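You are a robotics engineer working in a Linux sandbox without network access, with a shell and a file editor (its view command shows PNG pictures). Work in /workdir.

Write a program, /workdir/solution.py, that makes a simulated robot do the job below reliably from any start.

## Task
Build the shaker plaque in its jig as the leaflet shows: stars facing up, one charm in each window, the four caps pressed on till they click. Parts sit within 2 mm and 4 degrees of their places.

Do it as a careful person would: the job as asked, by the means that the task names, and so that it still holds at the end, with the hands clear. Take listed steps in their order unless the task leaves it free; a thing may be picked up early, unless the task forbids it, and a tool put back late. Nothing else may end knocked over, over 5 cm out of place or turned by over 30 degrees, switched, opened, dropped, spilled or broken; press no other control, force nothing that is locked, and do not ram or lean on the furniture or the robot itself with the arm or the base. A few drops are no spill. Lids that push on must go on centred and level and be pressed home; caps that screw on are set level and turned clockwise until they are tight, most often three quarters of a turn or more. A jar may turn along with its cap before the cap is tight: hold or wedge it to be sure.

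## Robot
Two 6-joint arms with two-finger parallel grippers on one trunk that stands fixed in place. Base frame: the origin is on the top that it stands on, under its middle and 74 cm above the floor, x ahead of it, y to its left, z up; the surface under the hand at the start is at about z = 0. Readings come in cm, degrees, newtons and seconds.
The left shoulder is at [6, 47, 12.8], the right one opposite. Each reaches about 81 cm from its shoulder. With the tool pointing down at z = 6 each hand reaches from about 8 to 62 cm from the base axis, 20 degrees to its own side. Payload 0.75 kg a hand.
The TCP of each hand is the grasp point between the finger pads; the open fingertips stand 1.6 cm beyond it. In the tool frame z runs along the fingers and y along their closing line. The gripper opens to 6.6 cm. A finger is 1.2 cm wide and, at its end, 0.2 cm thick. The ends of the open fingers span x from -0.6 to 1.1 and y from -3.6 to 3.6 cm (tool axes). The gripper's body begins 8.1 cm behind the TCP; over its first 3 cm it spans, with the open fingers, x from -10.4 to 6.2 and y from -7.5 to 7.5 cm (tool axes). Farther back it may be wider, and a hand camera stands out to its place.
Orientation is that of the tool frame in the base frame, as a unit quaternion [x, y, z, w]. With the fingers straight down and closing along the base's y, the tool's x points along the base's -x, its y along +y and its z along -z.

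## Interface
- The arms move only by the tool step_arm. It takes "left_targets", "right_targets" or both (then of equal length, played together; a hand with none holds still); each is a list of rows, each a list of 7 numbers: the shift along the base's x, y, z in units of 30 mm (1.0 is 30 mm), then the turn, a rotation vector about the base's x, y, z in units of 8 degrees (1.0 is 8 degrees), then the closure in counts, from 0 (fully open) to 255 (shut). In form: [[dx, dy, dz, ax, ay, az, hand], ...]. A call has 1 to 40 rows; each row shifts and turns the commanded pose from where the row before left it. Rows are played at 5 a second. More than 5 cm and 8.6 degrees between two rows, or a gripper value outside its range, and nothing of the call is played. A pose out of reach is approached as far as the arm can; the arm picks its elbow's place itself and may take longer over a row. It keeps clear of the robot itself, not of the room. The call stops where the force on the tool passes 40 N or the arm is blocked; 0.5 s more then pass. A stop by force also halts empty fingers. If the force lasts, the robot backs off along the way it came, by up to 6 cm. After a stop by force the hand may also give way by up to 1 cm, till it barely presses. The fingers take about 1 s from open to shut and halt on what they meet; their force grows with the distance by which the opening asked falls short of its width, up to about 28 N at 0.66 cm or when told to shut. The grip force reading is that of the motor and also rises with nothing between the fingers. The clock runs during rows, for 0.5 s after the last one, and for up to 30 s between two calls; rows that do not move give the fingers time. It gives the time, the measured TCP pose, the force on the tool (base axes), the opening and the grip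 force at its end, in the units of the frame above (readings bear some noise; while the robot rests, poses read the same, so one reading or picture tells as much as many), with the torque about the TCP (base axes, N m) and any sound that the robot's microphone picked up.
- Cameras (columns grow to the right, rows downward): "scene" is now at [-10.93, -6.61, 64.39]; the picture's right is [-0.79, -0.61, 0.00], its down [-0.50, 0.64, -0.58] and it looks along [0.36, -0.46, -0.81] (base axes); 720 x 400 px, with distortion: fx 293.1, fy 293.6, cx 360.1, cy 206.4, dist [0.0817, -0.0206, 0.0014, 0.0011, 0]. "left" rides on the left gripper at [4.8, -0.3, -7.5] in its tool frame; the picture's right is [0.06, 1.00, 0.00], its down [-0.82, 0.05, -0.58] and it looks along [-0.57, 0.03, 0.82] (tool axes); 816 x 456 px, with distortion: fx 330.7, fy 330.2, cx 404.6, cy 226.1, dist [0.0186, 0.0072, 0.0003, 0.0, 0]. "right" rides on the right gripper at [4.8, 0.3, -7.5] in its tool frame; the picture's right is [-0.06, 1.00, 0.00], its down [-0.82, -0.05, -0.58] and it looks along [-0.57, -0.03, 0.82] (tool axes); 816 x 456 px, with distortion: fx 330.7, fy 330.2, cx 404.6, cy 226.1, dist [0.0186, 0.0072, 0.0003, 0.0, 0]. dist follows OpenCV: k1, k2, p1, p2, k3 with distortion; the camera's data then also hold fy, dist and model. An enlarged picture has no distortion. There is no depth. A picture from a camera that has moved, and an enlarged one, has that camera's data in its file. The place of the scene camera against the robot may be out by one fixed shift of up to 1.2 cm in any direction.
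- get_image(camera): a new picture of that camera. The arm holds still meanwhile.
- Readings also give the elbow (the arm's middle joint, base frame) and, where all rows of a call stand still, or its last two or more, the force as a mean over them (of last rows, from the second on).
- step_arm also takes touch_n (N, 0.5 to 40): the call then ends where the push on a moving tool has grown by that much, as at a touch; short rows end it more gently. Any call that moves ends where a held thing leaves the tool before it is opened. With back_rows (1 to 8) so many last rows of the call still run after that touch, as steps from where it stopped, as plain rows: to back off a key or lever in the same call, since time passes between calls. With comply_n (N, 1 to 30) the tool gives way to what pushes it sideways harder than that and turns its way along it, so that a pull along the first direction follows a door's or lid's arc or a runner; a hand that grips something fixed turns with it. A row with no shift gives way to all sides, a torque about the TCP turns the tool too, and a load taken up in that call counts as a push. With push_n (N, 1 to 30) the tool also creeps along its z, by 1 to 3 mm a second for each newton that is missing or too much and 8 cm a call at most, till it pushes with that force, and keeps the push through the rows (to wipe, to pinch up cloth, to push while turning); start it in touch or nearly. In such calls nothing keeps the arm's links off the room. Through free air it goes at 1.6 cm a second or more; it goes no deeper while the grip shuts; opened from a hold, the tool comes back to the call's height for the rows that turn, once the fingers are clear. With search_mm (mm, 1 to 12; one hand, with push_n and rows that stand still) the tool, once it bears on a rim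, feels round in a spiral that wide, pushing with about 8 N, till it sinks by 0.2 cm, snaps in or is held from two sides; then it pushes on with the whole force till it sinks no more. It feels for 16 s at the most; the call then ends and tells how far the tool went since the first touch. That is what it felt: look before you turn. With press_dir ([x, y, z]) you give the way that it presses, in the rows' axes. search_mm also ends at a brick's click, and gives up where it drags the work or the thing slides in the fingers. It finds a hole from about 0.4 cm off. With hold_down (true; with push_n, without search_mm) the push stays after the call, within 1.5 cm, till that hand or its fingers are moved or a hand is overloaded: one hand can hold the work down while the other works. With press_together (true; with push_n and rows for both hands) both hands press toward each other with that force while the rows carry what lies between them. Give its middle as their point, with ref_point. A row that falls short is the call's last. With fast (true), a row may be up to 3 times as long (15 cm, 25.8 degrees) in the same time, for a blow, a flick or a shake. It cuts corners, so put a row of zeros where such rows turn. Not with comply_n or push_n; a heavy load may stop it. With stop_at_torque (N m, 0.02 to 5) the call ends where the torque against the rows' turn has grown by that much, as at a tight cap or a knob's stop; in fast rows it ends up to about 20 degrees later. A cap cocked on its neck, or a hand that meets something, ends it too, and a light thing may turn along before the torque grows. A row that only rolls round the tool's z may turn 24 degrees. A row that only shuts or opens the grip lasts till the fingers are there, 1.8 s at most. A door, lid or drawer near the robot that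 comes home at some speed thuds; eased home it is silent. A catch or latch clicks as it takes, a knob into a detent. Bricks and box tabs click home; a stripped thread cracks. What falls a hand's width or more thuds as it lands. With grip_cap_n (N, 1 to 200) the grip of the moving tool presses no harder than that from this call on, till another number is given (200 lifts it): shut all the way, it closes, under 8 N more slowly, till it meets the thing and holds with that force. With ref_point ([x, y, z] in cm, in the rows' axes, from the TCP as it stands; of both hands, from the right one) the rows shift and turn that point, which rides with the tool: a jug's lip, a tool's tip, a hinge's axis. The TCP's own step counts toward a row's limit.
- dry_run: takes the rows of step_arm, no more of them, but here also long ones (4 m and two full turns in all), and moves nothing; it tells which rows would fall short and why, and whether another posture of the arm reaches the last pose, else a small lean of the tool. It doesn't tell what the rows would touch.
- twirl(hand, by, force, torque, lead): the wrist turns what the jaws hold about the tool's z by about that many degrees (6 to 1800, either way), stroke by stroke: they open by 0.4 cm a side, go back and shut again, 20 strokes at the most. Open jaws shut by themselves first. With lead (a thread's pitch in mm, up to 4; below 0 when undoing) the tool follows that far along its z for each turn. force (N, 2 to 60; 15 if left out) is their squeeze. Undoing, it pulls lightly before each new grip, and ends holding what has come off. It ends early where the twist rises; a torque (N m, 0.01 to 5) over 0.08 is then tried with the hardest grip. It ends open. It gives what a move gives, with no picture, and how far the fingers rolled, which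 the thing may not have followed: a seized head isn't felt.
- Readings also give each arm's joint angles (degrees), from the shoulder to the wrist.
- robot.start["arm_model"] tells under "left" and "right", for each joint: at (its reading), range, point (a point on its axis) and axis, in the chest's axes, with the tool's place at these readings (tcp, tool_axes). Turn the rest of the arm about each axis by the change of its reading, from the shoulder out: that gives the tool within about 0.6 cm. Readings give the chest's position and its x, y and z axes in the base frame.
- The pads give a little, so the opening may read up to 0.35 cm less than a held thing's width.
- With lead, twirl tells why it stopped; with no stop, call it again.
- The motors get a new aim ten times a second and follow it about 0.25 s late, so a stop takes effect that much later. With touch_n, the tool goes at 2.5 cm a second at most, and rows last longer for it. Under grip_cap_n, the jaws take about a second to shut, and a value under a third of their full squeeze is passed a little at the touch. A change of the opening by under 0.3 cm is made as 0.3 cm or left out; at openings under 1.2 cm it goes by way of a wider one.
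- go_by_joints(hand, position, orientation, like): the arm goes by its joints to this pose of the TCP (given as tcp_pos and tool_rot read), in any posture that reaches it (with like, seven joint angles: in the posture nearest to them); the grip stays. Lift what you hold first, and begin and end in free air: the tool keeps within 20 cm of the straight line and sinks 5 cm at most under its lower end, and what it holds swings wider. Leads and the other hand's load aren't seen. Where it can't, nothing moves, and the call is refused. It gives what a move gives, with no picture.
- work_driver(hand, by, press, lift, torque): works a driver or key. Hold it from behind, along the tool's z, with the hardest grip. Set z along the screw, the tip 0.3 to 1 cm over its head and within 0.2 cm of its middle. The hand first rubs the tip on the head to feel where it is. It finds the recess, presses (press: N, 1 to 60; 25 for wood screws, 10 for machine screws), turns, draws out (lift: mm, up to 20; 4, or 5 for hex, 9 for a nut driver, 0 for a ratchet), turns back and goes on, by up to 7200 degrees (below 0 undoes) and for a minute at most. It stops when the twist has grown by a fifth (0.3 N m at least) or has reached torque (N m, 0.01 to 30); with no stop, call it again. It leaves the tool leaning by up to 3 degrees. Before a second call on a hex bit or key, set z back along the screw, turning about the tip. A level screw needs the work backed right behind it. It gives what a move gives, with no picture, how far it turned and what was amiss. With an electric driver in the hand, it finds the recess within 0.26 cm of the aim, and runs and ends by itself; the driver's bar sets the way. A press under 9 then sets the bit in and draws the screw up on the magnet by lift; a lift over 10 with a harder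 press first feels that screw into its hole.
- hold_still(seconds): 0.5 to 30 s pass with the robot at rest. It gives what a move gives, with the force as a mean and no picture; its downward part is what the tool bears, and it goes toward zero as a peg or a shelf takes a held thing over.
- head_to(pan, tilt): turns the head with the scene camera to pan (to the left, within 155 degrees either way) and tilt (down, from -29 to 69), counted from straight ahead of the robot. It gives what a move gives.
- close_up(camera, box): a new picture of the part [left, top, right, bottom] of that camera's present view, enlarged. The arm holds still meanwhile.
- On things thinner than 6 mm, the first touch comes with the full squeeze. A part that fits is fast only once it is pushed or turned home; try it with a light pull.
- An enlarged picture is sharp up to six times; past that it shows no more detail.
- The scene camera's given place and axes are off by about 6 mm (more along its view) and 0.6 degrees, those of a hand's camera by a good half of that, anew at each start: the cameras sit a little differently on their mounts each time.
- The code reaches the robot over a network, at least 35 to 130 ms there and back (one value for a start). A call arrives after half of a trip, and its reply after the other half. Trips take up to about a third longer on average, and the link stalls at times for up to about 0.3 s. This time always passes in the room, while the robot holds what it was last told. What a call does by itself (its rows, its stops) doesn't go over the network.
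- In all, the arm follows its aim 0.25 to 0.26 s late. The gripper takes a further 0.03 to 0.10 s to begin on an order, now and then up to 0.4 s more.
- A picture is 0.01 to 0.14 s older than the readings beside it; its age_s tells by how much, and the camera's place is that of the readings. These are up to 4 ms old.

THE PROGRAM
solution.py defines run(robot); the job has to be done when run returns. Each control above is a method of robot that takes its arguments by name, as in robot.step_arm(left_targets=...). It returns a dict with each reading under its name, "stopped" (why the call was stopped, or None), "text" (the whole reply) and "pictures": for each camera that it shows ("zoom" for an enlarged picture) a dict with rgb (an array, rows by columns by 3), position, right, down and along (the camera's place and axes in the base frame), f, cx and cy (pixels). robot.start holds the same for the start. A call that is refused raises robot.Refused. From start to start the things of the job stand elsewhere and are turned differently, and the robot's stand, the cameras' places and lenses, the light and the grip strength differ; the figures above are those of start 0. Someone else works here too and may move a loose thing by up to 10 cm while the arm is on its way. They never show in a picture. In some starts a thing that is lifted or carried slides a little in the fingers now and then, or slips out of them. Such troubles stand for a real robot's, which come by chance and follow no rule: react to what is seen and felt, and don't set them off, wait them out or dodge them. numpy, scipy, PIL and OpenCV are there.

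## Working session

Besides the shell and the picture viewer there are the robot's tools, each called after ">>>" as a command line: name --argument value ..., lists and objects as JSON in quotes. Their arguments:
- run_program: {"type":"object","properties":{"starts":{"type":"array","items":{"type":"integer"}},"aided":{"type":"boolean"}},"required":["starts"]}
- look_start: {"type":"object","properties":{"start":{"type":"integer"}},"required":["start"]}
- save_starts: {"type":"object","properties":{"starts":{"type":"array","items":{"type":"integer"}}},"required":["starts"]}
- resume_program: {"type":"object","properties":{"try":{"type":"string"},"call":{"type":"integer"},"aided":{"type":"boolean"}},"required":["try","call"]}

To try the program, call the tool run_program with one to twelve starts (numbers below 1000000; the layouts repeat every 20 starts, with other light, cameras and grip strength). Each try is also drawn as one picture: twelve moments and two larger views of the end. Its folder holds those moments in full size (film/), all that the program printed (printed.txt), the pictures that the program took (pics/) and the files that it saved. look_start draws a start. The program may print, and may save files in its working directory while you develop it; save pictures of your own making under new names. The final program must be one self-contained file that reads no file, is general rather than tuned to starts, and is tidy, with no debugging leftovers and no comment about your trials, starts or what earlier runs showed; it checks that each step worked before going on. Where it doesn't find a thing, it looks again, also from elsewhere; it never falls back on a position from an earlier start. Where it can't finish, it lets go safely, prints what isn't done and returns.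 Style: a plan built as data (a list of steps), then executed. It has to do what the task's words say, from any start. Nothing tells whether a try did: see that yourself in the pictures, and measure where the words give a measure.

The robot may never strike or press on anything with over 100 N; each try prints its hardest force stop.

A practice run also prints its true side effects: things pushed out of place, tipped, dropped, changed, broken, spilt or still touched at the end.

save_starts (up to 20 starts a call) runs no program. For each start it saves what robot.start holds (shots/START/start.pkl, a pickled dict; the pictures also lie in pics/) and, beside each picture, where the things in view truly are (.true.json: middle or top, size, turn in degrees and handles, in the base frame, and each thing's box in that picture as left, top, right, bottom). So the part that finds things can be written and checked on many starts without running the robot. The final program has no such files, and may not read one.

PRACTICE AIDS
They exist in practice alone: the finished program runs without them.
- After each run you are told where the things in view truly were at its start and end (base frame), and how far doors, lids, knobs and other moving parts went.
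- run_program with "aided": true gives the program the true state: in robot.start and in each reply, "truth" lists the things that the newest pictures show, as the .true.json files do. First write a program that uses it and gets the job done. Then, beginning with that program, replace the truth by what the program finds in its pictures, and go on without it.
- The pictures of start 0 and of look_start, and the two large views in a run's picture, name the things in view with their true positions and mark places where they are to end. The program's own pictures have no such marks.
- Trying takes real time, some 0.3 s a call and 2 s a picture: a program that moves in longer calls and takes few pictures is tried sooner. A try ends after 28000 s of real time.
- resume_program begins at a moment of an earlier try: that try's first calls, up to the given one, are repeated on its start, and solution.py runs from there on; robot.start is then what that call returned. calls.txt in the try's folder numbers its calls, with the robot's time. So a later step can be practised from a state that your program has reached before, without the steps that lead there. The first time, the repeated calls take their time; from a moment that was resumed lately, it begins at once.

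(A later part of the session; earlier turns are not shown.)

```bash
cd /workdir && ls -la . src work runs && cat src/1_geometry.py
```

```text
.:
total 36
drwxr-xr-x  8 agent agent 4096 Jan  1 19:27 .
drwxr-xr-x 22 root  root  4096 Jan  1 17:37 ..
drwxr-xr-x  2 agent agent 4096 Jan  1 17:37 pics
drwxr-xr-x 12 agent agent 4096 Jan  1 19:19 runs
drwxr-xr-x 22 agent agent 4096 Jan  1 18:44 shots
-rw-r--r--  1 agent agent 2578 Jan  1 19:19 solution.py
drwxr-xr-x  2 agent agent 4096 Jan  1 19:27 src
drwxr-xr-x  3 agent agent 4096 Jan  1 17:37 start0
drwxr-xr-x  2 agent agent 4096 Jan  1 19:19 work

runs:
total 48
drwxr-xr-x 12 agent agent 4096 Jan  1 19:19 .
drwxr-xr-x  8 agent agent 4096 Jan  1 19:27 ..
drwxr-xr-x  4 agent agent 4096 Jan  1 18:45 002_start0
drwxr-xr-x  4 agent agent 4096 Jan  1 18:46 003_start0
drwxr-xr-x  4 agent agent 4096 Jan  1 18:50 004_start0
drwxr-xr-x  4 agent agent 4096 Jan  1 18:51 004_start2
drwxr-xr-x  4 agent agent 4096 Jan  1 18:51 004_start8
drwxr-xr-x  4 agent agent 4096 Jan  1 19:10 005_start0
drwxr-xr-x  4 agent agent 4096 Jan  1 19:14 006_start0
drwxr-xr-x  4 agent agent 4096 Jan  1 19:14 006_start2
drwxr-xr-x  4 agent agent 4096 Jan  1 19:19 007_start17
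drwxr-xr-x  4 agent agent 4096 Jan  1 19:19 007_start2

src:
total 48
drwxr-xr-x 2 agent agent  4096 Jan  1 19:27 .
drwxr-xr-x 8 agent agent  4096 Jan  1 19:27 ..
-rw-r--r-- 1 agent agent  9926 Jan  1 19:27 1_geometry.py
-rw-r--r-- 1 agent agent 12901 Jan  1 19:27 2_vision.py
-rw-r--r-- 1 agent agent 11320 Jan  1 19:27 3_arm.py

work:
total 11968
drwxr-xr-x 2 agent agent    4096 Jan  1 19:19 .
drwxr-xr-x 8 agent agent    4096 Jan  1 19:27 ..
-rw-r--r-- 1 agent agent 1742780 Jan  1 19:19 a.png
-rw-r--r-- 1 agent agent     641 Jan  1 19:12 an1.py
-rw-r--r-- 1 agent agent 1548564 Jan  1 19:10 b.png
-rw-r--r-- 1 agent agent     311 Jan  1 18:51 c2.py
-rw-r--r-- 1 agent agent    2415 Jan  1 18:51 c3.py
-rw-r--r-- 1 agent agent    2033 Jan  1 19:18 c4.py
-rw-r--r-- 1 agent agent    2315 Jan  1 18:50 calib.py
-rw-r--r-- 1 agent agent    1381 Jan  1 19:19 col.py
-rw-r--r-- 1 agent agent    1524 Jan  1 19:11 fing.py
-rw-r--r-- 1 agent agent    2046 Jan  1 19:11 fing2.py
-rw-r--r-- 1 agent agent    1641 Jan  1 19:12 kin.txt
-rw-r--r-- 1 agent agent 2633882 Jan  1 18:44 sc0.png
-rw-r--r-- 1 agent agent 2745537 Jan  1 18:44 sc12.png
-rw-r--r-- 1 agent agent  896258 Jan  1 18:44 sc18.png
-rw-r--r-- 1 agent agent 2614217 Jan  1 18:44 sc6.png
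-rw-r--r-- 1 agent agent    1258 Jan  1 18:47 util.py
-rw-r--r-- 1 agent agent    7096 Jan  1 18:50 vis.py
"""Builds the shaker plaque in its jig with the right arm.

The head camera finds the parts. The hand camera calibrates the arm against the jig, measures each
part before it is gripped and again in the fingers, and checks it once it is placed.
Lengths are in cm, angles in degrees, forces in N. Poses are 4 x 4 matrices.
"""
from dataclasses import dataclass

import cv2
import numpy as np
from scipy.optimize import least_squares
from scipy.spatial.transform import Rotation


class Setback(Exception):
    """A step did not work out."""


# ---------------------------------------------------------------- poses

def pose(rotation=np.eye(3), position=(0, 0, 0)):
    T = np.eye(4)
    T[:3, :3], T[:3, 3] = rotation, position
    return T


def shift(x=0.0, y=0.0, z=0.0):
    return pose(position=(x, y, z))


def turn(vector):
    return pose(cv2.Rodrigues(np.radians(np.asarray(vector, float)))[0])


def twist(six):
    """The pose made of a shift and a rotation vector."""
    return shift(*six[:3]) @ turn(six[3:6])


def flat(x, y, z, yaw):
    return twist((x, y, z, 0, 0, yaw))


def inverse(T):
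    return pose(T[:3, :3].T, -T[:3, :3].T @ T[:3, 3])


def apply(T, points):
    return np.asarray(points, float) @ T[:3, :3].T + T[:3, 3]


def gap(A, B=np.eye(4)):
    """The shift and the rotation vector that lead from B to A, in the axes that both are given in."""
    rotation = Rotation.from_matrix(A[:3, :3] @ B[:3, :3].T)
    return np.r_[A[:3, 3] - B[:3, 3], rotation.as_rotvec(degrees=True)]


def unit(vectors):
    return vectors / (np.linalg.norm(vectors, axis=-1, keepdims=True) + 1e-12)


def squared_up(matrix):
    u, _, vt = np.linalg.svd(np.asarray(matrix, float))
    return u @ vt


def wrap(angle, period=360.0):
    return (angle + period / 2) % period - period / 2


def yaw_of(T):
    return np.degrees(np.arctan2(T[1, 0], T[0, 0]))


def tilt_of(T):
    return np.degrees(np.arccos(np.clip(T[2, 2], -1, 1)))


def distance(A, B):
    """How far two poses are apart, seen from above."""
    return np.linalg.norm(A[:2, 3] - B[:2, 3])


def heading(yaw):
    return np.array([np.cos(np.radians(yaw)), np.sin(np.radians(yaw)), 0.0])


FLIP = turn((0, 180, 0))


def pointing_down(position, yaw, lean=0.0):
    """A hand pose whose camera looks along yaw; lean swings the fingertips that way too."""
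    return flat(*position, yaw) @ turn((0, -lean, 0)) @ FLIP


# ---------------------------------------------------------------- shapes
# An edge sample is a row of a point, the edge's direction, a direction into the thing,
# and the change of log colour that is expected on the way in (zeros where any will do).

ANY = (0, 0, 0)
LIGHTER = (1, 1, 1)
YELLOWER = (0.5, 0.5, -1)
UP = np.array([0.0, 0.0, 1.0])


def chain_edges(corners, step, change, inward=None, closed=True):
    """Samples along a polyline; the thing lies to its left unless inward gives the direction."""
    corners = np.vstack([corners, corners[:1]]) if closed else np.asarray(corners, float)
    sides = np.diff(corners, axis=0)
    run = np.r_[0, np.cumsum(np.linalg.norm(sides, axis=1))]
    count = max(int(run[-1] / step), 4)
    at = (np.arange(count) + 0.5) * run[-1] / count
    side = np.searchsorted(run, at) - 1
    along = unit(sides[side])
    points = corners[side] + along * (at - run[side])[:, None]
    into = np.cross(UP, along) if inward is None else np.broadcast_to(inward, points.shape)
    return np.c_[points, along, into, np.tile(change, (count, 1))]


def raised(outline, z):
    return np.c_[outline, np.full(len(outline), z)]


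def rectangle(length, width, x=0.0):
    return np.array([(-1, -1), (1, -1), (1, 1), (-1, 1)]) * (length / 2, width / 2) + (x, 0)


def circle(radius, centre=(0, 0), count=32):
    angles = np.arange(count) * 2 * np.pi / count
    return radius * np.c_[np.cos(angles), np.sin(angles)] + centre


def star_outline(outer=1.25, inner=0.69):
    return np.array([(inner if i % 2 else outer) * heading(90 + 36 * i)[:2] for i in range(10)])


def heart_outline(width=2.3):
    t = -np.linspace(0, 2 * np.pi, 64, endpoint=False)
    y = 13 * np.cos(t) - 5 * np.cos(2 * t) - 2 * np.cos(3 * t) - np.cos(4 * t)
    return np.c_[16 * np.sin(t) ** 3, y - (y.max() + y.min()) / 2] * width / 32


def turned_edges(profile, centre, eye, step, change):
    """The silhouette of an upright convex body of revolution with these (radius, z) rings."""
    points = np.vstack([raised(circle(radius, centre), z) for radius, z in profile])
    middle = points.mean(0)
    along = unit(middle - eye)
    across = unit(np.cross(along, (0.01, 0.02, 1)))
    rays = points - eye
    seen = np.c_[rays @ across, rays @ np.cross(along, across)] / (rays @ along)[:, None]
    hull = points[cv2.convexHull(seen.astype(np.float32) * 1000, returnPoints=False)[:, 0]]
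    edges = chain_edges(hull, step, change)
    edges[:, 6:9] = unit(middle - edges[:, :3])
    return edges


def unhidden(edges, eye, low, high):
    """The samples that a box between the corners low and high does not hide from the eye."""
    rays = eye - edges[:, :3] + 1e-9
    a, b = (np.array(low) - edges[:, :3]) / rays, (np.array(high) - edges[:, :3]) / rays
    enter, leave = np.minimum(a, b).max(1), np.maximum(a, b).min(1)
    return edges[(leave <= np.maximum(enter, 0)) | (enter >= 1)]


@dataclass(eq=False)
class Part:
    """A flat part. Its origin is the middle of its underside."""
    name: str
    outline: np.ndarray
    height: float
    symmetry: float             # the least turn that leaves it looking the same; 0 if round
    hue: float                  # direction of its (red - green, blue - green) log colour
    change: tuple               # log colour step from the table onto it
    openings: tuple = ()
    profile: tuple = ()         # (radius, z) rings, for a body of revolution
    plain_walls: bool = False   # its walls lack the colour of its top

    @property
    def radius(self):
        return np.linalg.norm(self.outline, axis=1).max()

    @property
    def is_layer(self):
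        return self.radius > 5

    def corners(self):
        return np.vstack([raised(self.outline, 0), raised(self.outline, self.height)])

    def edges(self, eye):
        if self.profile:
            return turned_edges(self.profile, (0, 0), eye, 0.04, self.change)
        step = 0.15 if self.is_layer else 0.05
        top = chain_edges(raised(self.outline, self.height), step, self.change)
        inner = [chain_edges(raised(o[::-1], self.height), 0.08, ANY) for o in self.openings]
        if self.plain_walls:
            return np.vstack([top] + inner)
        facing = ((eye - top[:, :3]) * top[:, 6:9]).sum(1) < 0
        foot = top[facing]
        foot[:, 2], foot[:, 6:9] = 0, UP
        top[facing, 9:] = ANY
        return np.vstack([top if self.height > 0.35 else top[~facing], foot] + inner)


POSTS = np.array([(-6.9, -1.6), (-6.9, 1.6), (6.9, -1.6), (6.9, 1.6)])
POST_RADIUS, POST_TIP_RADIUS, POST_TAPER, POST_TOP = 0.22, 0.125, 0.2, 4.7
JIG_TOP, BACK_TOP = 1.4, 1.8
REST_TOP = 1.4
WINDOW = 3.2

PLATE = rectangle(16, 5)
JIG_OUTLINE = rectangle(20, 8)
HOLES = tuple(circle(0.3, post) for post in POSTS)
WINDOWS = tuple(rectangle(WINDOW, WINDOW, x) for x in (-4, 0, 4))

JIG = Part("jig", JIG_OUTLINE, JIG_TOP, 180, -58, YELLOWER)
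BOARD = Part("starry board", PLATE, 0.3, 180, 112, (-0.6, -0.4, 1),
             tuple(circle(0.375, post) for post in POSTS), plain_walls=True)
SPACER = Part("spacer frame", PLATE, 1.0, 180, 0, ANY, HOLES + WINDOWS)
PANE = Part("clear pane", PLATE, 0.3, 180, 160, (-1, 0.5, 0.5), HOLES)
FRONT = Part("teal front frame", PLATE, 0.4, 180, 180, (-1, 0.5, 0.5), HOLES + WINDOWS)
STAR = Part("star charm", star_outline(), 0.9, 72, -84, YELLOWER)
HEART = Part("heart charm", heart_outline(), 0.9, 360, -3, (1, -0.5, -0.5))
DISC = Part("disc charm", circle(1.15, count=48), 0.9, 0, 26, (0.7, -1, 0.3))
CAP = Part("cap", circle(0.7), 1.3, 0, -74, YELLOWER, profile=((0.7, 0), (0.7, 1.0), (0.42, 1.3)))

LAYERS = (BOARD, SPACER, PANE, FRONT)


def seat_height(layer):
    """The height of a layer's underside in the finished plaque."""
    return BACK_TOP + sum(below.height for below in LAYERS[:LAYERS.index(layer)])


def jig_edges(eye, stack_top):
    screws = [chain_edges(raised(circle(0.4, (x, 0)), JIG_TOP + 0.02), 0.1, (-0.5, -0.5, 1))
              for x in (-9.05, 9.05)]
    edges = np.vstack([chain_edges(raised(JIG_OUTLINE, JIG_TOP), 0.15, ANY)] + screws)
    rim = chain_edges(raised(JIG_OUTLINE, JIG_TOP), 0.15, YELLOWER)
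    away = ((eye - rim[:, :3]) * rim[:, 6:9]).sum(1) > 0
    edges[:len(rim)][away] = rim[away]
    return unhidden(edges, eye, (-8.15, -2.65, 0), (8.15, 2.65, stack_top))


def post_edges(eye, stack_top, posts=POSTS):
    profile = ((POST_RADIUS, stack_top), (POST_RADIUS, POST_TOP - POST_TAPER), (POST_TIP_RADIUS, POST_TOP))
    edges = [turned_edges(profile, post, eye, 0.06, ANY) for post in posts]
    if stack_top == BACK_TOP:
        edges.append(chain_edges(raised(PLATE, BACK_TOP), 0.15, LIGHTER))
    return np.vstack(edges)


# The hand's frame has the tool's axes and its origin midway between the ends of the fingers.
FINGER_HULLS = (
    np.array([(0.5, 0, 0), (-0.5, 0, 0), (0.5, 0.2, 0), (-0.5, 0.2, 0),
              (1.45, 2.5, -5), (1.45, 0.55, -5), (-2.5, 0.55, -5), (-2.5, 2.5, -5)]),
    np.array([(x + 0.85, y, z - 6.0) for x, z in circle(1.35, count=12) for y in (0.6, 3.3)]),
)


def finger_edges(eye, opening):
    near, far = np.array([0.49, 0, 0]), np.array([-0.49, 0, 0])
    outer = near + (0, 0.195, 0)
    lines = ((near, far, (0, 1, 0)), (far, far + (-1.577, 0.459, -4), (0, 1, 0)),
             (outer, outer + (0.382, 0.916, -2), (-1, -1, 0)))
    edges = np.vstack([chain_edges([a, b], 0.06, (-1, -1, -1), inward, closed=False)[1:-1]
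                       for a, b, inward in lines])
    edges[:, 1] += opening / 2
    return np.vstack([edges, edges * np.r_[np.tile((1, -1, 1), 3), 1, 1, 1]])
```

```bash
cd /workdir && cat src/2_vision.py
```

```text
# ---------------------------------------------------------------- pictures

def camera_pose(picture):
    axes = np.stack([picture["right"], picture["down"], picture["along"]], 1)
    return pose(squared_up(axes), picture["position"])


class View:
    """A picture with its lens and the pose of its camera."""

    def __init__(self, picture, camera):
        self.pose = camera
        self.image = cv2.GaussianBlur(np.asarray(picture["rgb"], np.float32), (0, 0), 0.6)
        self.size = np.array(self.image.shape[1::-1])
        self.focal = np.array([picture["f"], picture.get("fy", picture["f"])])
        self.centre = np.array([picture["cx"], picture["cy"]])
        self.distortion = np.array(picture.get("dist", np.zeros(5)), float)
        self.clear = np.ones(self.image.shape[:2], np.uint8)

    @property
    def eye(self):
        return self.pose[:3, 3]

    def pixels(self, points):
        local = apply(inverse(self.pose), points)
        depth = np.maximum(local[..., 2], 0.3)
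        x, y = local[..., 0] / depth, local[..., 1] / depth
        k1, k2, p1, p2, k3 = self.distortion
        r2 = np.minimum(x * x + y * y, 2.5)
        gain = 1 + r2 * (k1 + r2 * (k2 + r2 * k3))
        bent = [x * gain + 2 * p1 * x * y + p2 * (r2 + 2 * x * x),
                y * gain + 2 * p2 * x * y + p1 * (r2 + 2 * y * y)]
        return np.stack(bent, -1) * self.focal + self.centre

    def shows(self, pixels, margin=3):
        inside = ((pixels >= margin) & (pixels < self.size - 1 - margin)).all(-1)
        index = np.round(pixels[inside]).astype(int)
        inside[inside] = self.clear[index[:, 1], index[:, 0]] > 0
        return inside

    def cover(self, points, margin=0.0):
        """Leaves out the part of the picture that the convex hull of these points takes up."""
        pixels = np.clip(self.pixels(points), -5000, 5000)
        hull = cv2.convexHull(np.round(pixels).astype(np.int32))
        cv2.fillConvexPoly(self.clear, hull, 0)
        width = round(2 * margin * self.focal[0] / np.linalg.norm(points[0] - self.eye))
        cv2.polylines(self.clear, [hull], True, 0, max(width, 1))

    def box(self, points, widest=6.0):
        """The part of the picture to enlarge so as to see these points."""
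        pixels = self.pixels(points)
        low, high = np.maximum(pixels.min(0), 0), np.minimum(pixels.max(0), self.size)
        half = self.size * np.clip(((high - low) / self.size).max(), 1 / widest, 1) / 2
        middle = np.clip((low + high) / 2, half, self.size - half)
        return [int(v) for v in np.r_[middle - half, middle + half]]

    def white(self):
        """The log colour of the grey table."""
        logs = np.log(self.image[::4, ::4][self.clear[::4, ::4] > 0] + 8)
        logs = logs[logs[:, 1] > np.percentile(logs[:, 1], 25)]
        tints = logs - logs[:, 1:2]
        grey = np.zeros(3)
        for limit in (0.25, 0.12, 0.06):
            near = np.linalg.norm(tints - grey, axis=1) < limit
            if near.sum() > 20:
                grey = np.median(tints[near], axis=0)
        return grey + np.median(logs[near, 1] if near.any() else logs[:, 1])


# ---------------------------------------------------------------- fitting shapes to edges

NO_EDGE = 1e3


def find_edges(view, pixels, normals, changes, reach):
    """For each sample, how far along its normal the three strongest fitting edges lie."""
    steps = np.arange(-reach - 2, reach + 2.01, 0.5)
    tangents = normals[:, ::-1] * (1, -1)
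    profile = 0
    for side in (-1.5, -0.5, 0.5, 1.5):
        at = ((pixels + side * tangents)[:, None] + steps[:, None] * normals[:, None]).astype(np.float32)
        profile += cv2.remap(view.image, at[..., 0], at[..., 1], cv2.INTER_LINEAR,
                             borderMode=cv2.BORDER_REPLICATE) / 4
    slope = np.linalg.norm(profile[:, 5:-1] - profile[:, 1:-5], axis=2) / 2
    logs = np.log(profile + 8)
    expected = np.einsum("nsc,nc->ns", logs[:, 7:-1] - logs[:, 1:-7], changes)
    fitting = (expected > 0.012) | ~changes.any(1)[:, None]
    before, here, after = slope[:, :-2], slope[:, 1:-1], slope[:, 2:]
    peaks = np.where((here > before) & (here >= after) & (here > 1.8) & fitting, here, 0)
    peaks[peaks < 0.25 * peaks.max(1, keepdims=True)] = 0
    offsets = steps[4:-4] + 0.25 * (before - after) / np.minimum(before - 2 * here + after, -1e-6)
    best = np.argsort(-peaks, axis=1)[:, :3]
    return np.where(np.take_along_axis(peaks, best, 1) > 0, np.take_along_axis(offsets, best, 1), NO_EDGE)


@dataclass
class Match:
    """One body's edge samples in one view, and the edges found near them."""
    view: View
    body: int
    points: np.ndarray
    pixels: np.ndarray
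    normals: np.ndarray
    offsets: np.ndarray
    reach: float
    scale: float    # pixels per cm


def match_edges(view, body, edges_of, T, reach):
    edges = edges_of(apply(inverse(T), view.eye))
    pixels = view.pixels(apply(T, edges[:, :3]))
    shown = view.shows(pixels)
    edges, pixels = edges[shown], pixels[shown]
    if len(edges) == 0:
        return None
    along, inward = (view.pixels(apply(T, edges[:, :3] + 0.01 * edges[:, i:i + 3])) - pixels for i in (3, 6))
    normals = unit(along[:, ::-1] * (1, -1))
    normals *= np.where((normals * inward).sum(1) < 0, -1, 1)[:, None]
    scale = view.focal[0] / np.median(apply(inverse(view.pose) @ T, edges[:, :3])[:, 2])
    reach = float(np.clip(reach * scale, 2, 60))
    offsets = find_edges(view, pixels, normals, edges[:, 9:], reach)
    return Match(view, body, edges[:, :3], pixels, normals, offsets, reach, scale)


@dataclass
class Fit:
    values: np.ndarray
    poses: list
    agreement: np.ndarray   # for each body, the share of its samples that lie on an edge
    information: np.ndarray


def fit_edges(views, shapes, place, spread, reaches, start=None):
    """Finds the values, zero on average with this spread, at which place() puts the shapes on edges."""
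    prior = np.diag(1 / np.square(spread))
    values = np.zeros(len(spread)) if start is None else np.array(start, float)
    for reach in reaches:
        matches = [match_edges(view, body, shape, T, reach)
                   for body, (shape, T) in enumerate(zip(shapes, place(values))) for view in views]
        matches = [m for m in matches if m]
        if not matches:
            return Fit(values, place(values), np.zeros(len(shapes)), prior)

        def drift(trial):
            poses = place(trial)
            return np.concatenate([((m.view.pixels(apply(poses[m.body], m.points)) - m.pixels)
                                    * m.normals).sum(1) for m in matches])

        def each(field):
            return np.concatenate([np.full(len(m.points), getattr(m, field)) for m in matches])

        slopes = np.stack([drift(values + step) / 1e-3 for step in np.eye(len(values)) * 1e-3], 1)
        offsets = np.vstack([m.offsets for m in matches])
        change = np.zeros(len(values))
        for share in np.geomspace(0.6, 0.2, 6):
            misses = (slopes @ change)[:, None] - offsets
            miss = np.take_along_axis(misses, np.abs(misses).argmin(1)[:, None], 1)[:, 0]
            width = np.maximum(share * each("reach"), 0.6)
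            weight = 1 / (1 + (miss / width) ** 2) ** 2 / (3 * width) ** 2
            information = (slopes.T * weight) @ slopes + prior
            change -= np.linalg.solve(information, slopes.T @ (weight * miss) + prior @ (values + change))
        values = values + change
    on_edge = np.abs(miss) < np.maximum(1.0, 0.025 * each("scale"))
    counts = [each("body") == body for body in range(len(shapes))]
    agreement = np.array([on_edge[c].sum() / max(c.sum(), 25) for c in counts])
    return Fit(values, place(values), agreement, information)


def fit_pose(views, shape, guess, spread, reaches, starts=(None,)):
    """The best fit of one shape near a guessed pose; spread and starts are in the shape's axes."""
    fits = [fit_edges(views, [shape], lambda v: [guess @ twist(v)], spread, reaches, start) for start in starts]
    return max(fits, key=lambda fit: fit.agreement[0])


# ---------------------------------------------------------------- finding parts by colour

def ramp(values, low, high):
    return np.clip((values - low) / (high - low), 0, 1)


class Chart:
    """Views redrawn from above on a level plane, as log colours against the table's."""

    def __init__(self, views, low, high, z, scale, white=None):
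        self.low, self.z, self.scale, self.eye = np.array(low, float), z, scale, views[0].eye
        xs, ys = (np.arange(a, b, 1 / scale) for a, b in zip(low, high))
        grid = np.stack([*np.meshgrid(xs, ys), np.full((len(ys), len(xs)), z)], -1)
        logs = np.zeros(grid.shape, np.float32)
        self.seen = np.zeros(grid.shape[:2], bool)
        for view in views:
            pixels = view.pixels(grid).astype(np.float32)
            fresh = view.shows(pixels, 1) & ~self.seen
            colours = np.log(cv2.remap(view.image, pixels[..., 0], pixels[..., 1], cv2.INTER_LINEAR) + 8)
            logs[fresh] = (colours - (view.white() if white is None else white))[fresh]
            self.seen |= fresh
        self.light = logs[..., 1]
        self.red, self.blue = logs[..., 0] - self.light, logs[..., 2] - self.light
        self.vividness = np.hypot(self.red, self.blue)

    def cells(self, points):
        return (np.asarray(points)[..., :2] - self.low) * self.scale

    def fill(self, outline):
        """A mask of the cells within an outline."""
        mask = np.zeros(self.seen.shape, np.uint8)
        cv2.fillPoly(mask, [np.round(self.cells(outline) * 16).astype(np.int32)], 1, shift=4)
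        return mask > 0

    def shadow(self, points):
        """A mask of the cells in which the convex hull of these points shows."""
        rays = points - self.eye
        landed = self.eye + rays * ((self.z - self.eye[2]) / rays[:, 2:])
        return self.fill(cv2.convexHull(landed[:, :2].astype(np.float32))[:, 0])

    def likeness(self, part):
        """How much each cell has the colour of a part, from 0 to 1."""
        if part is SPACER:
            return ramp(self.light, -0.2, 0.6) * ramp(self.vividness, 0.2, 0.1)
        if part is PANE:
            return ramp(0.4 * self.blue - self.red, -0.03, 0.11) * ramp(self.vividness, 0.35, 0.2)
        off = np.abs(wrap(np.degrees(np.arctan2(self.blue, self.red)) - part.hue))
        faint, vivid = (0.25, 0.45) if part in (STAR, FRONT) else (0.12, 0.26)
        spread = {BOARD: 25, FRONT: 20, HEART: 12, DISC: 13, STAR: 10, CAP: 11, JIG: 14}[part]
        return ramp(off, 1.6 * spread, 0.8 * spread) * ramp(self.vividness, faint, vivid)

    def stencil(self, part, yaw, slant):
        """Weights that sum to 1 over a part's silhouette and to -1 over a border round it."""
        border = 0.8 if part.is_layer else 0.45
        half = int((part.radius + border + np.linalg.norm(slant)) * self.scale) + 1
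        mask = np.zeros((2 * half + 1,) * 2, np.uint8)

        def draw(outline, offset, value):
            corners = (outline @ flat(0, 0, 0, yaw)[:2, :2].T + offset) * self.scale + half
            cv2.fillPoly(mask, [np.round(corners * 16).astype(np.int32)], value, shift=4)

        for share in np.linspace(0.2 if part.profile else 0, 1, 6):
            draw(part.outline * (1 - 0.45 / (part.radius * self.scale)), slant * share, 1)
        for opening in part.openings:
            draw(opening, 0, 0)
        width = 2 * round(border * self.scale) + 1
        around = cv2.dilate(mask, cv2.getStructuringElement(cv2.MORPH_ELLIPSE, (width, width))) - mask
        return (mask / mask.sum() - around / around.sum()).astype(np.float32)

    def find(self, part, yaws=None, count=1, ignore=None):
        """The best (score, pose) matches of a part whose top lies in the chart's plane."""
        likeness = self.likeness(part).astype(np.float32)
        seen = self.seen if ignore is None else self.seen & ~ignore
        likeness[~seen] = 0
        if yaws is None:
            yaws = np.arange(0, max(part.symmetry, 1), 3 if part.is_layer else 8)
        middle = self.low + np.array(self.seen.shape[::-1]) / (2 * self.scale)
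        slant = (self.eye[:2] - middle) * part.height / (self.eye[2] - self.z + part.height)
        scores = np.array([cv2.filter2D(likeness, -1, self.stencil(part, yaw, slant),
                                        borderType=cv2.BORDER_CONSTANT) for yaw in yaws])
        best, found = scores.max(0), []
        for _ in range(count):
            row, column = np.unravel_index(best.argmax(), best.shape)
            x, y = self.low + np.array([column, row]) / self.scale
            yaw = yaws[scores[:, row, column].argmax()]
            found.append((float(best[row, column]), flat(x, y, self.z - part.height, yaw)))
            cv2.circle(best, (int(column), int(row)), int(1.5 * min(part.radius, 2) * self.scale), -1, -1)
        return found
```

```bash
cd /workdir && cat src/3_arm.py; cat solution.py; cat work/util.py
```

```text
# ---------------------------------------------------------------- the arm

JOINTS = [0, 1, 3, 4, 5, 6]     # waist, shoulder, elbow, forearm roll, wrist pitch, wrist roll
CAMERA_MOUNT = twist((4.795, 0.288, -7.491, -26.875, -28.52, 90.212))
HAND_IN_TOOL = shift(0.33, 0, 1.6)
FULL_OPENING = 6.6
SAG = np.array([0, 0.5, -0.2, 0, 0.7, 0])
RUN_UP = np.array([0.8, 1.9, 1.3, 1.4, -3.2, 1.2])
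ERROR_SPREAD = np.r_[0.6, 0.6, 0.5, 0.5, 0.5, 0.5, np.full(6, 2.5), 0.12, 0.12, 0.12, 0.5, 0.5, 0.5]


class Kinematics:
    def __init__(self, start, side):
        model, chest = start["arm_model"][side], np.array(start["chest position"])
        self.points = np.array(model["point"])[JOINTS] + chest
        self.axes = unit(np.array(model["axis"])[JOINTS])
        self.home = np.array(model["at"])[JOINTS]
        self.low, self.high = np.array(model["range"])[JOINTS].T
        self.tool = pose(squared_up(model["tool_axes"]).T, model["tcp"] + chest)
        self.shoulder = self.points[1]

    def chain(self, joints):
        T, points, axes = np.eye(4), [], []
        for point, axis, angle in zip(self.points, self.axes, joints - self.home):
            points.append(apply(T, point))
            axes.append(T[:3, :3] @ axis)
            T = T @ shift(*point) @ turn(axis * angle) @ shift(*-point)
        return np.array(points), np.array(axes), T @ self.tool

    def forward(self, joints):
        return self.chain(joints)[2]

    def solve(self, target, joints):
        joints = np.array(joints, float)
        for _ in range(40):
            points, axes, tool = self.chain(joints)
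            slopes = np.vstack([np.radians(np.cross(axes, tool[:3, 3] - points)).T, axes.T])
            step = np.linalg.solve(slopes.T @ slopes + 1e-4 * np.eye(6), slopes.T @ gap(target, tool))
            joints += step * min(1, 12 / (np.abs(step).max() + 1e-9))
            if np.abs(step).max() < 1e-3:
                break
        return joints

    def bearing(self, position):
        x, y = position[:2] - self.shoulder[:2]
        return np.degrees(np.arctan2(y, x))


class Arm:
    """Moves the hand to true poses: it corrects for the readings' errors and for the joints' lag."""

    def __init__(self, robot, side):
        self.robot, self.side = robot, side
        self.kinematics = Kinematics(robot.start, side)
        self.errors = np.zeros(18)      # pose of the arm's foot, joint offsets, pose of the camera
        self.hand_in_camera = inverse(CAMERA_MOUNT) @ HAND_IN_TOOL
        self.camera_biases = []
        self.sightings = []
        self.lag = -SAG
        self.closure = 0.0
        self.sounds = []
        self.read(robot.start)
        self.aim = self.joints + self.lag

    def read(self, reply):
        side = self.side
        self.reply = reply
        self.tool = pose(Rotation.from_quat(reply[side + "_tool_rot"]).as_matrix(), reply[side + "_tcp_pos"])
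        self.joints = self.kinematics.solve(self.tool, np.array(reply[side + "_joint angles"])[JOINTS])
        self.opening = reply[side + "_gripper_width"]
        self.squeeze = reply[side + "_grasp_force"]
        self.force = np.array(reply[side + "_ft_force"])

    # -- the calibrated model

    def camera_at(self, joints, errors=None):
        errors = self.errors if errors is None else errors
        foot = shift(*self.kinematics.shoulder)
        return (foot @ twist(errors[:6]) @ inverse(foot) @ self.kinematics.forward(joints + errors[6:12])
                @ CAMERA_MOUNT @ twist(errors[12:]))

    def hand_at(self, joints):
        return self.camera_at(joints) @ self.hand_in_camera

    @property
    def hand(self):
        return self.hand_at(self.joints)

    @property
    def goal(self):
        """Where the hand was last sent."""
        return self.hand_at(self.aim - self.lag)

    def yaw_at(self, hand):
        """The hand's yaw, counted so that the wrist does not pass its stop."""
        bearing = self.kinematics.bearing(hand[:3, 3])
        return bearing + wrap(np.degrees(np.arctan2(-hand[0, 1], hand[1, 1])) - bearing)

    def joints_for(self, hand, near=None):
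        if near is None:
            bearing = self.kinematics.bearing(hand[:3, 3])
            near = np.array([bearing, 5, 100, 0, 70, bearing - self.yaw_at(hand)])
            near[[0, 5]] *= self.kinematics.axes[0, 2], 1
        foot = shift(*self.kinematics.shoulder)
        tool = (foot @ inverse(twist(self.errors[:6])) @ inverse(foot) @ hand
                @ inverse(CAMERA_MOUNT @ twist(self.errors[12:]) @ self.hand_in_camera))
        return self.kinematics.solve(tool, near + self.errors[6:12]) - self.errors[6:12]

    def reaches(self, hand):
        joints = self.joints_for(hand)
        within = (joints > self.kinematics.low + 6).all() and (joints < self.kinematics.high - 6).all()
        return within and joints[2] > 32 and joints[4] > 12 and np.abs(gap(self.hand_at(joints), hand)).max() < 0.05

    def calibrate(self, joints, seen, known, information):
        """Takes in that a thing whose pose is known was seen at another pose from these joint angles."""
        doubt = np.linalg.inv(information) + np.diag(np.square([0.015] * 3 + [0.05] * 3))
        weights = np.linalg.cholesky(np.linalg.inv(doubt)).T
        self.sightings.append((joints, inverse(self.camera_at(joints)) @ seen, known, weights))
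        mount = gap(inverse(CAMERA_MOUNT) @ HAND_IN_TOOL @ inverse(self.hand_in_camera))

        def misfit(errors):
            misses = [w @ gap(inverse(T) @ self.camera_at(q, errors) @ local) for q, local, T, w in self.sightings]
            return np.concatenate(misses + [(errors - np.r_[np.zeros(12), mount]) / ERROR_SPREAD])

        self.errors = least_squares(misfit, self.errors, loss="soft_l1", f_scale=2, diff_step=None).x

    # -- moving

    def play(self, aims, closures=None, **options):
        """Sends joint aims as rows. Returns why the arm stopped early, if it did."""
        closures = [self.closure] * len(aims) if closures is None else closures
        tools = [self.kinematics.forward(aim) for aim in [self.aim, *aims]]
        rows = [[float(v) for v in np.r_[gap(b, a) / (3, 3, 3, 8, 8, 8), closure]]
                for a, b, closure in zip(tools, tools[1:], closures)]
        self.closure = closures[-1]
        for first in range(0, len(rows), 40):
            self.read(self.robot.step_arm(**{self.side + "_targets": rows[first:first + 40]}, **options))
            if self.reply["stopped"]:
                self.aim = self.joints + self.lag
                return self.reply["stopped"]
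        self.aim = np.array(aims[-1])
        return None

    def way(self, start, end, speed, spin=35.0):
        """Hand poses, a row apart, along a straight line with a gentle start and stop."""
        yaws = self.yaw_at(start), self.yaw_at(end)
        leans = [gap(inverse(pointing_down(T[:3, 3], yaw)) @ T)[3:] for T, yaw in zip((start, end), yaws)]
        seconds = max(np.linalg.norm(end[:3, 3] - start[:3, 3]) / speed,
                      (abs(yaws[1] - yaws[0]) + np.linalg.norm(leans[1] - leans[0])) / spin)
        count = int(seconds * 5 * 1.25) + 2
        pace = np.minimum(np.minimum(np.arange(count) + 0.5, np.arange(count)[::-1] + 0.5), max(count / 6, 0.5))
        return [pointing_down(start[:3, 3] + t * (end[:3, 3] - start[:3, 3]), yaws[0] + t * (yaws[1] - yaws[0]))
                @ turn(leans[0] + t * (leans[1] - leans[0])) for t in np.cumsum(pace) / pace.sum()]

    def move(self, *targets, speed=12.0, rest=2):
        joints, start, aims = self.aim - self.lag, self.goal, []
        for target in targets:
            for hand in self.way(start, target, speed):
                joints = self.joints_for(hand, joints)
                aims.append(joints + self.lag)
            start = target
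        stopped = self.play(aims + aims[-1:] * rest)
        if stopped:
            raise Setback(f"the arm stopped on its way ({stopped})")

    def travel(self, target, height, speed=12.0):
        """Goes to a pose, crossing the table no lower than this height."""
        start, stops = self.goal, []
        if distance(start, target) > 1.5 or abs(self.yaw_at(start) - self.yaw_at(target)) > 10:
            stops = [shift(z=height - T[2, 3]) @ T for T in (start, target) if T[2, 3] < height - 0.2]
        self.move(*stops, target, speed=speed)

    def settle(self, target, tolerance, span=0.0, tries=14):
        """Brings the hand onto a pose in free air, and returns how far off it stays, seen from above.

        The joints stick, so each try comes in from the same side, from above, and corrects the lag
        of the one before. With a span, points that far along the hand's x have to be right too.
        """
        probes = np.array([(-span, 0, 0), (span, 0, 0)])
        joints = self.joints_for(target, self.joints)
        shares = np.r_[0.5, 1, 1, np.linspace(0.88, 0, 8), 0, 0]
        for attempt in range(tries):
            stopped = self.play([joints + self.lag - RUN_UP * share for share in shares])
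            if stopped:
                raise Setback(f"the arm stopped while lining up ({stopped})")
            misses = apply(self.hand, probes) - apply(target, probes)
            off = np.linalg.norm(misses[:, :2], axis=1).max()
            if off < tolerance * (1 + attempt / tries) and np.abs(misses[:, 2]).max() < 0.17:
                break
            self.lag = self.lag + (joints - self.joints) * max(1 / (1 + attempt), 0.4)
        return off

    def sink(self, depth):
        """Lowers the hand by the shoulder alone, so that the other joints stay where they stick."""
        step = np.eye(6)[1] * depth / -self.shoulder_slope()[2]
        count = max(int(abs(depth) / 0.08), 2)
        return self.play([self.aim + step * share for share in np.r_[np.arange(1, count + 1) / count, 1]])

    def shoulder_slope(self, joints=None):
        joints = self.joints if joints is None else joints
        return gap(self.hand_at(joints + np.eye(6)[1]), self.hand_at(joints))

    def set_opening(self, opening, rows=3):
        closure = 255 * (1 - np.clip(opening, 0, FULL_OPENING) / FULL_OPENING)
        closures = list(np.linspace(self.closure, closure, rows + 1)[1:]) + [closure]
        self.play([self.aim] * len(closures), closures)

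    # -- looking

    def view(self, picture, with_fingers=False):
        tool = camera_pose(picture) @ inverse(CAMERA_MOUNT)
        self.camera_biases.append(gap(self.tool, tool))
        bias = np.median(self.camera_biases, axis=0)
        tool = pose(turn(bias[3:])[:3, :3] @ tool[:3, :3], tool[:3, 3] + bias[:3])
        joints = self.kinematics.solve(tool, self.joints)
        view = View(picture, self.camera_at(joints))
        view.joints, view.hand = joints, self.hand_at(joints)
        if not with_fingers:
            for hull in FINGER_HULLS:
                for side in (1, -1):
                    view.cover(apply(view.hand, (hull + (0, self.opening / 2, 0)) * (1, side, 1)), 0.06)
        return view

    def look(self, with_fingers=False):
        return self.view(self.robot.get_image(camera=self.side)["pictures"][self.side], with_fingers)

    def zoom(self, wide, points, with_fingers=False):
        picture = self.robot.close_up(camera=self.side, box=wide.box(points))["pictures"]["zoom"]
        return self.view(picture, with_fingers)


import numpy as np, cv2, pickle
from scipy.spatial.transform import Rotation as Rot
def pose(R=np.eye(3), p=(0,0,0)):
    T=np.eye(4); T[:3,:3]=R; T[:3,3]=p; return T
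def inv(T): return pose(T[:3,:3].T,-T[:3,:3].T@T[:3,3])
def apply(T,P): return np.asarray(P,float)@T[:3,:3].T+T[:3,3]
def screw(p,a,deg):
    R=cv2.Rodrigues(np.asarray(a)*np.radians(deg))[0]; return pose(R,p-R@p)
IDX=[0,1,3,4,5,6]
def gap(A,B): return np.r_[A[:3,3]-B[:3,3],Rot.from_matrix(A[:3,:3]@B[:3,:3].T).as_rotvec(degrees=True)]
class Kin:
    def __init__(s,start,h='right'):
        M=start['arm_model'][h]; s.p=np.array(M['point'])[IDX]+start['chest position']; s.a=np.array(M['axis'])[IDX]
        s.a/=np.linalg.norm(s.a,axis=1,keepdims=True); s.at=np.array(M['at'])[IDX]
        u,_,vt=np.linalg.svd(np.array(M['tool_axes']).T); s.T0=pose(u@vt,np.add(M['tcp'],start['chest position']))
    def chain(s,q):
        T=np.eye(4);P=[];A=[]
        for p,a,d in zip(s.p,s.a,q-s.at):
            P.append(apply(T,p));A.append(T[:3,:3]@a);T=T@screw(p,a,d)
        return np.array(P),np.array(A),T@s.T0
    def fk(s,q): return s.chain(q)[2]
    def ik(s,T,q):
        q=np.array(q,float)
        for i in range(30):
            P,A,F=s.chain(q); J=np.vstack([np.radians(np.cross(A,F[:3,3]-P)).T,A.T]); e=gap(T,F)
            d=np.linalg.solve(J.T@J+1e-5*np.eye(6),J.T@e); q+=d*min(1,15/(abs(d).max()+1e-9))
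            if abs(d).max()<1e-4: break
        return q
def read(r,h='right'): return pose(Rot.from_quat(r[h+'_tool_rot']).as_matrix(),r[h+'_tcp_pos'])
def down(p,yaw): return pose((Rot.from_euler('z',yaw,degrees=True)*Rot.from_quat([0,1,0,0])).as_matrix(),p)
def run(robot):
    s=robot.start; st={h:read(s,h) for h in ('left','right')}; LOG=[]
    def go(T,h):
        g=gap(T,st[h]); n=int(max(np.linalg.norm(g[:3])/3,np.linalg.norm(g[3:])/7))+1; st[h]=T
        return robot.step_arm(**{h+'_targets':[[float(v) for v in np.r_[g[:3]/3/n,g[3:]/8/n,0]]]*n+[[0]*7]*2})
    if st['left'][1,3]<30: go(down([30,42,26],0),'left')
    robot.head_to(pan=-27,tilt=60)
    p=robot.get_image(camera='scene')['pictures']['scene']
    def px(X):
        d=np.array(X,float)-p['position']; z=d@p['along']
        return np.c_[p['cx']+p['f']*(d@p['right'])/z, p['cy']+p['f']*(d@p['down'])/z]
    for x0,x1 in ((-3,27),(23,58)):
        for y0,y1 in ((-58,-20),(-24,16)):
            u=px([(x,y,0) for x in (x0,x1) for y in (y0,y1)])
            robot.close_up(camera='scene',box=[int(v) for v in np.r_[np.maximum(u.min(0),0),np.minimum(u.max(0),(719,399))]])
    pickle.dump(s['truth'],open('truth.pkl','wb'))
import numpy as np, cv2, json, pickle
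from scipy.spatial.transform import Rotation as Rot
def load(path):
    d=json.load(open(path+'.json'))
    for k in ('position','right','down','along','dist'):
        if k in d: d[k]=np.array(d[k],float)
    d['rgb']=cv2.imread(path+'.png')[:,:,::-1].copy()
    return d
def proj(p,X):
    d=np.asarray(X,float)-p['position']
    x=d@p['right'];y=d@p['down'];z=d@p['along']
    x=x/z;y=y/z
    if 'dist' in p:
        k1,k2,p1,p2,k3=p['dist']; r2=x*x+y*y; g=1+k1*r2+k2*r2*r2+k3*r2**3
        x,y=x*g+2*p1*x*y+p2*(r2+2*x*x), y*g+p1*(r2+2*y*y)+2*p2*x*y
    return np.stack([p['cx']+p['f']*x,p['cy']+p.get('fy',p['f'])*y],-1)
def rect(p,c,yaw,z,L,W,s):
    u,v=np.meshgrid(np.arange(-L/2,L/2,1/s),np.arange(-W/2,W/2,1/s))
    a=np.radians(yaw); v=-v
    X=np.stack([c[0]+u*np.cos(a)-v*np.sin(a),c[1]+u*np.sin(a)+v*np.cos(a),u*0+z],-1)
    m=proj(p,X).astype(np.float32)
    return cv2.remap(p['rgb'],m[...,0],m[...,1],cv2.INTER_CUBIC)
def grid(im,s):
    im=im.copy();h,w=im.shape[:2]
    for i in range(-30,31):
        x=int(w/2+i*s); y=int(h/2+i*s)
        cv2.line(im,(x,0),(x,12 if i else 25),(255,0,0),1); cv2.line(im,(0,y),(12 if i else 25,y),(255,0,0),1)
    return im
def save(n,im): cv2.imwrite(n,im[:,:,::-1])
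```

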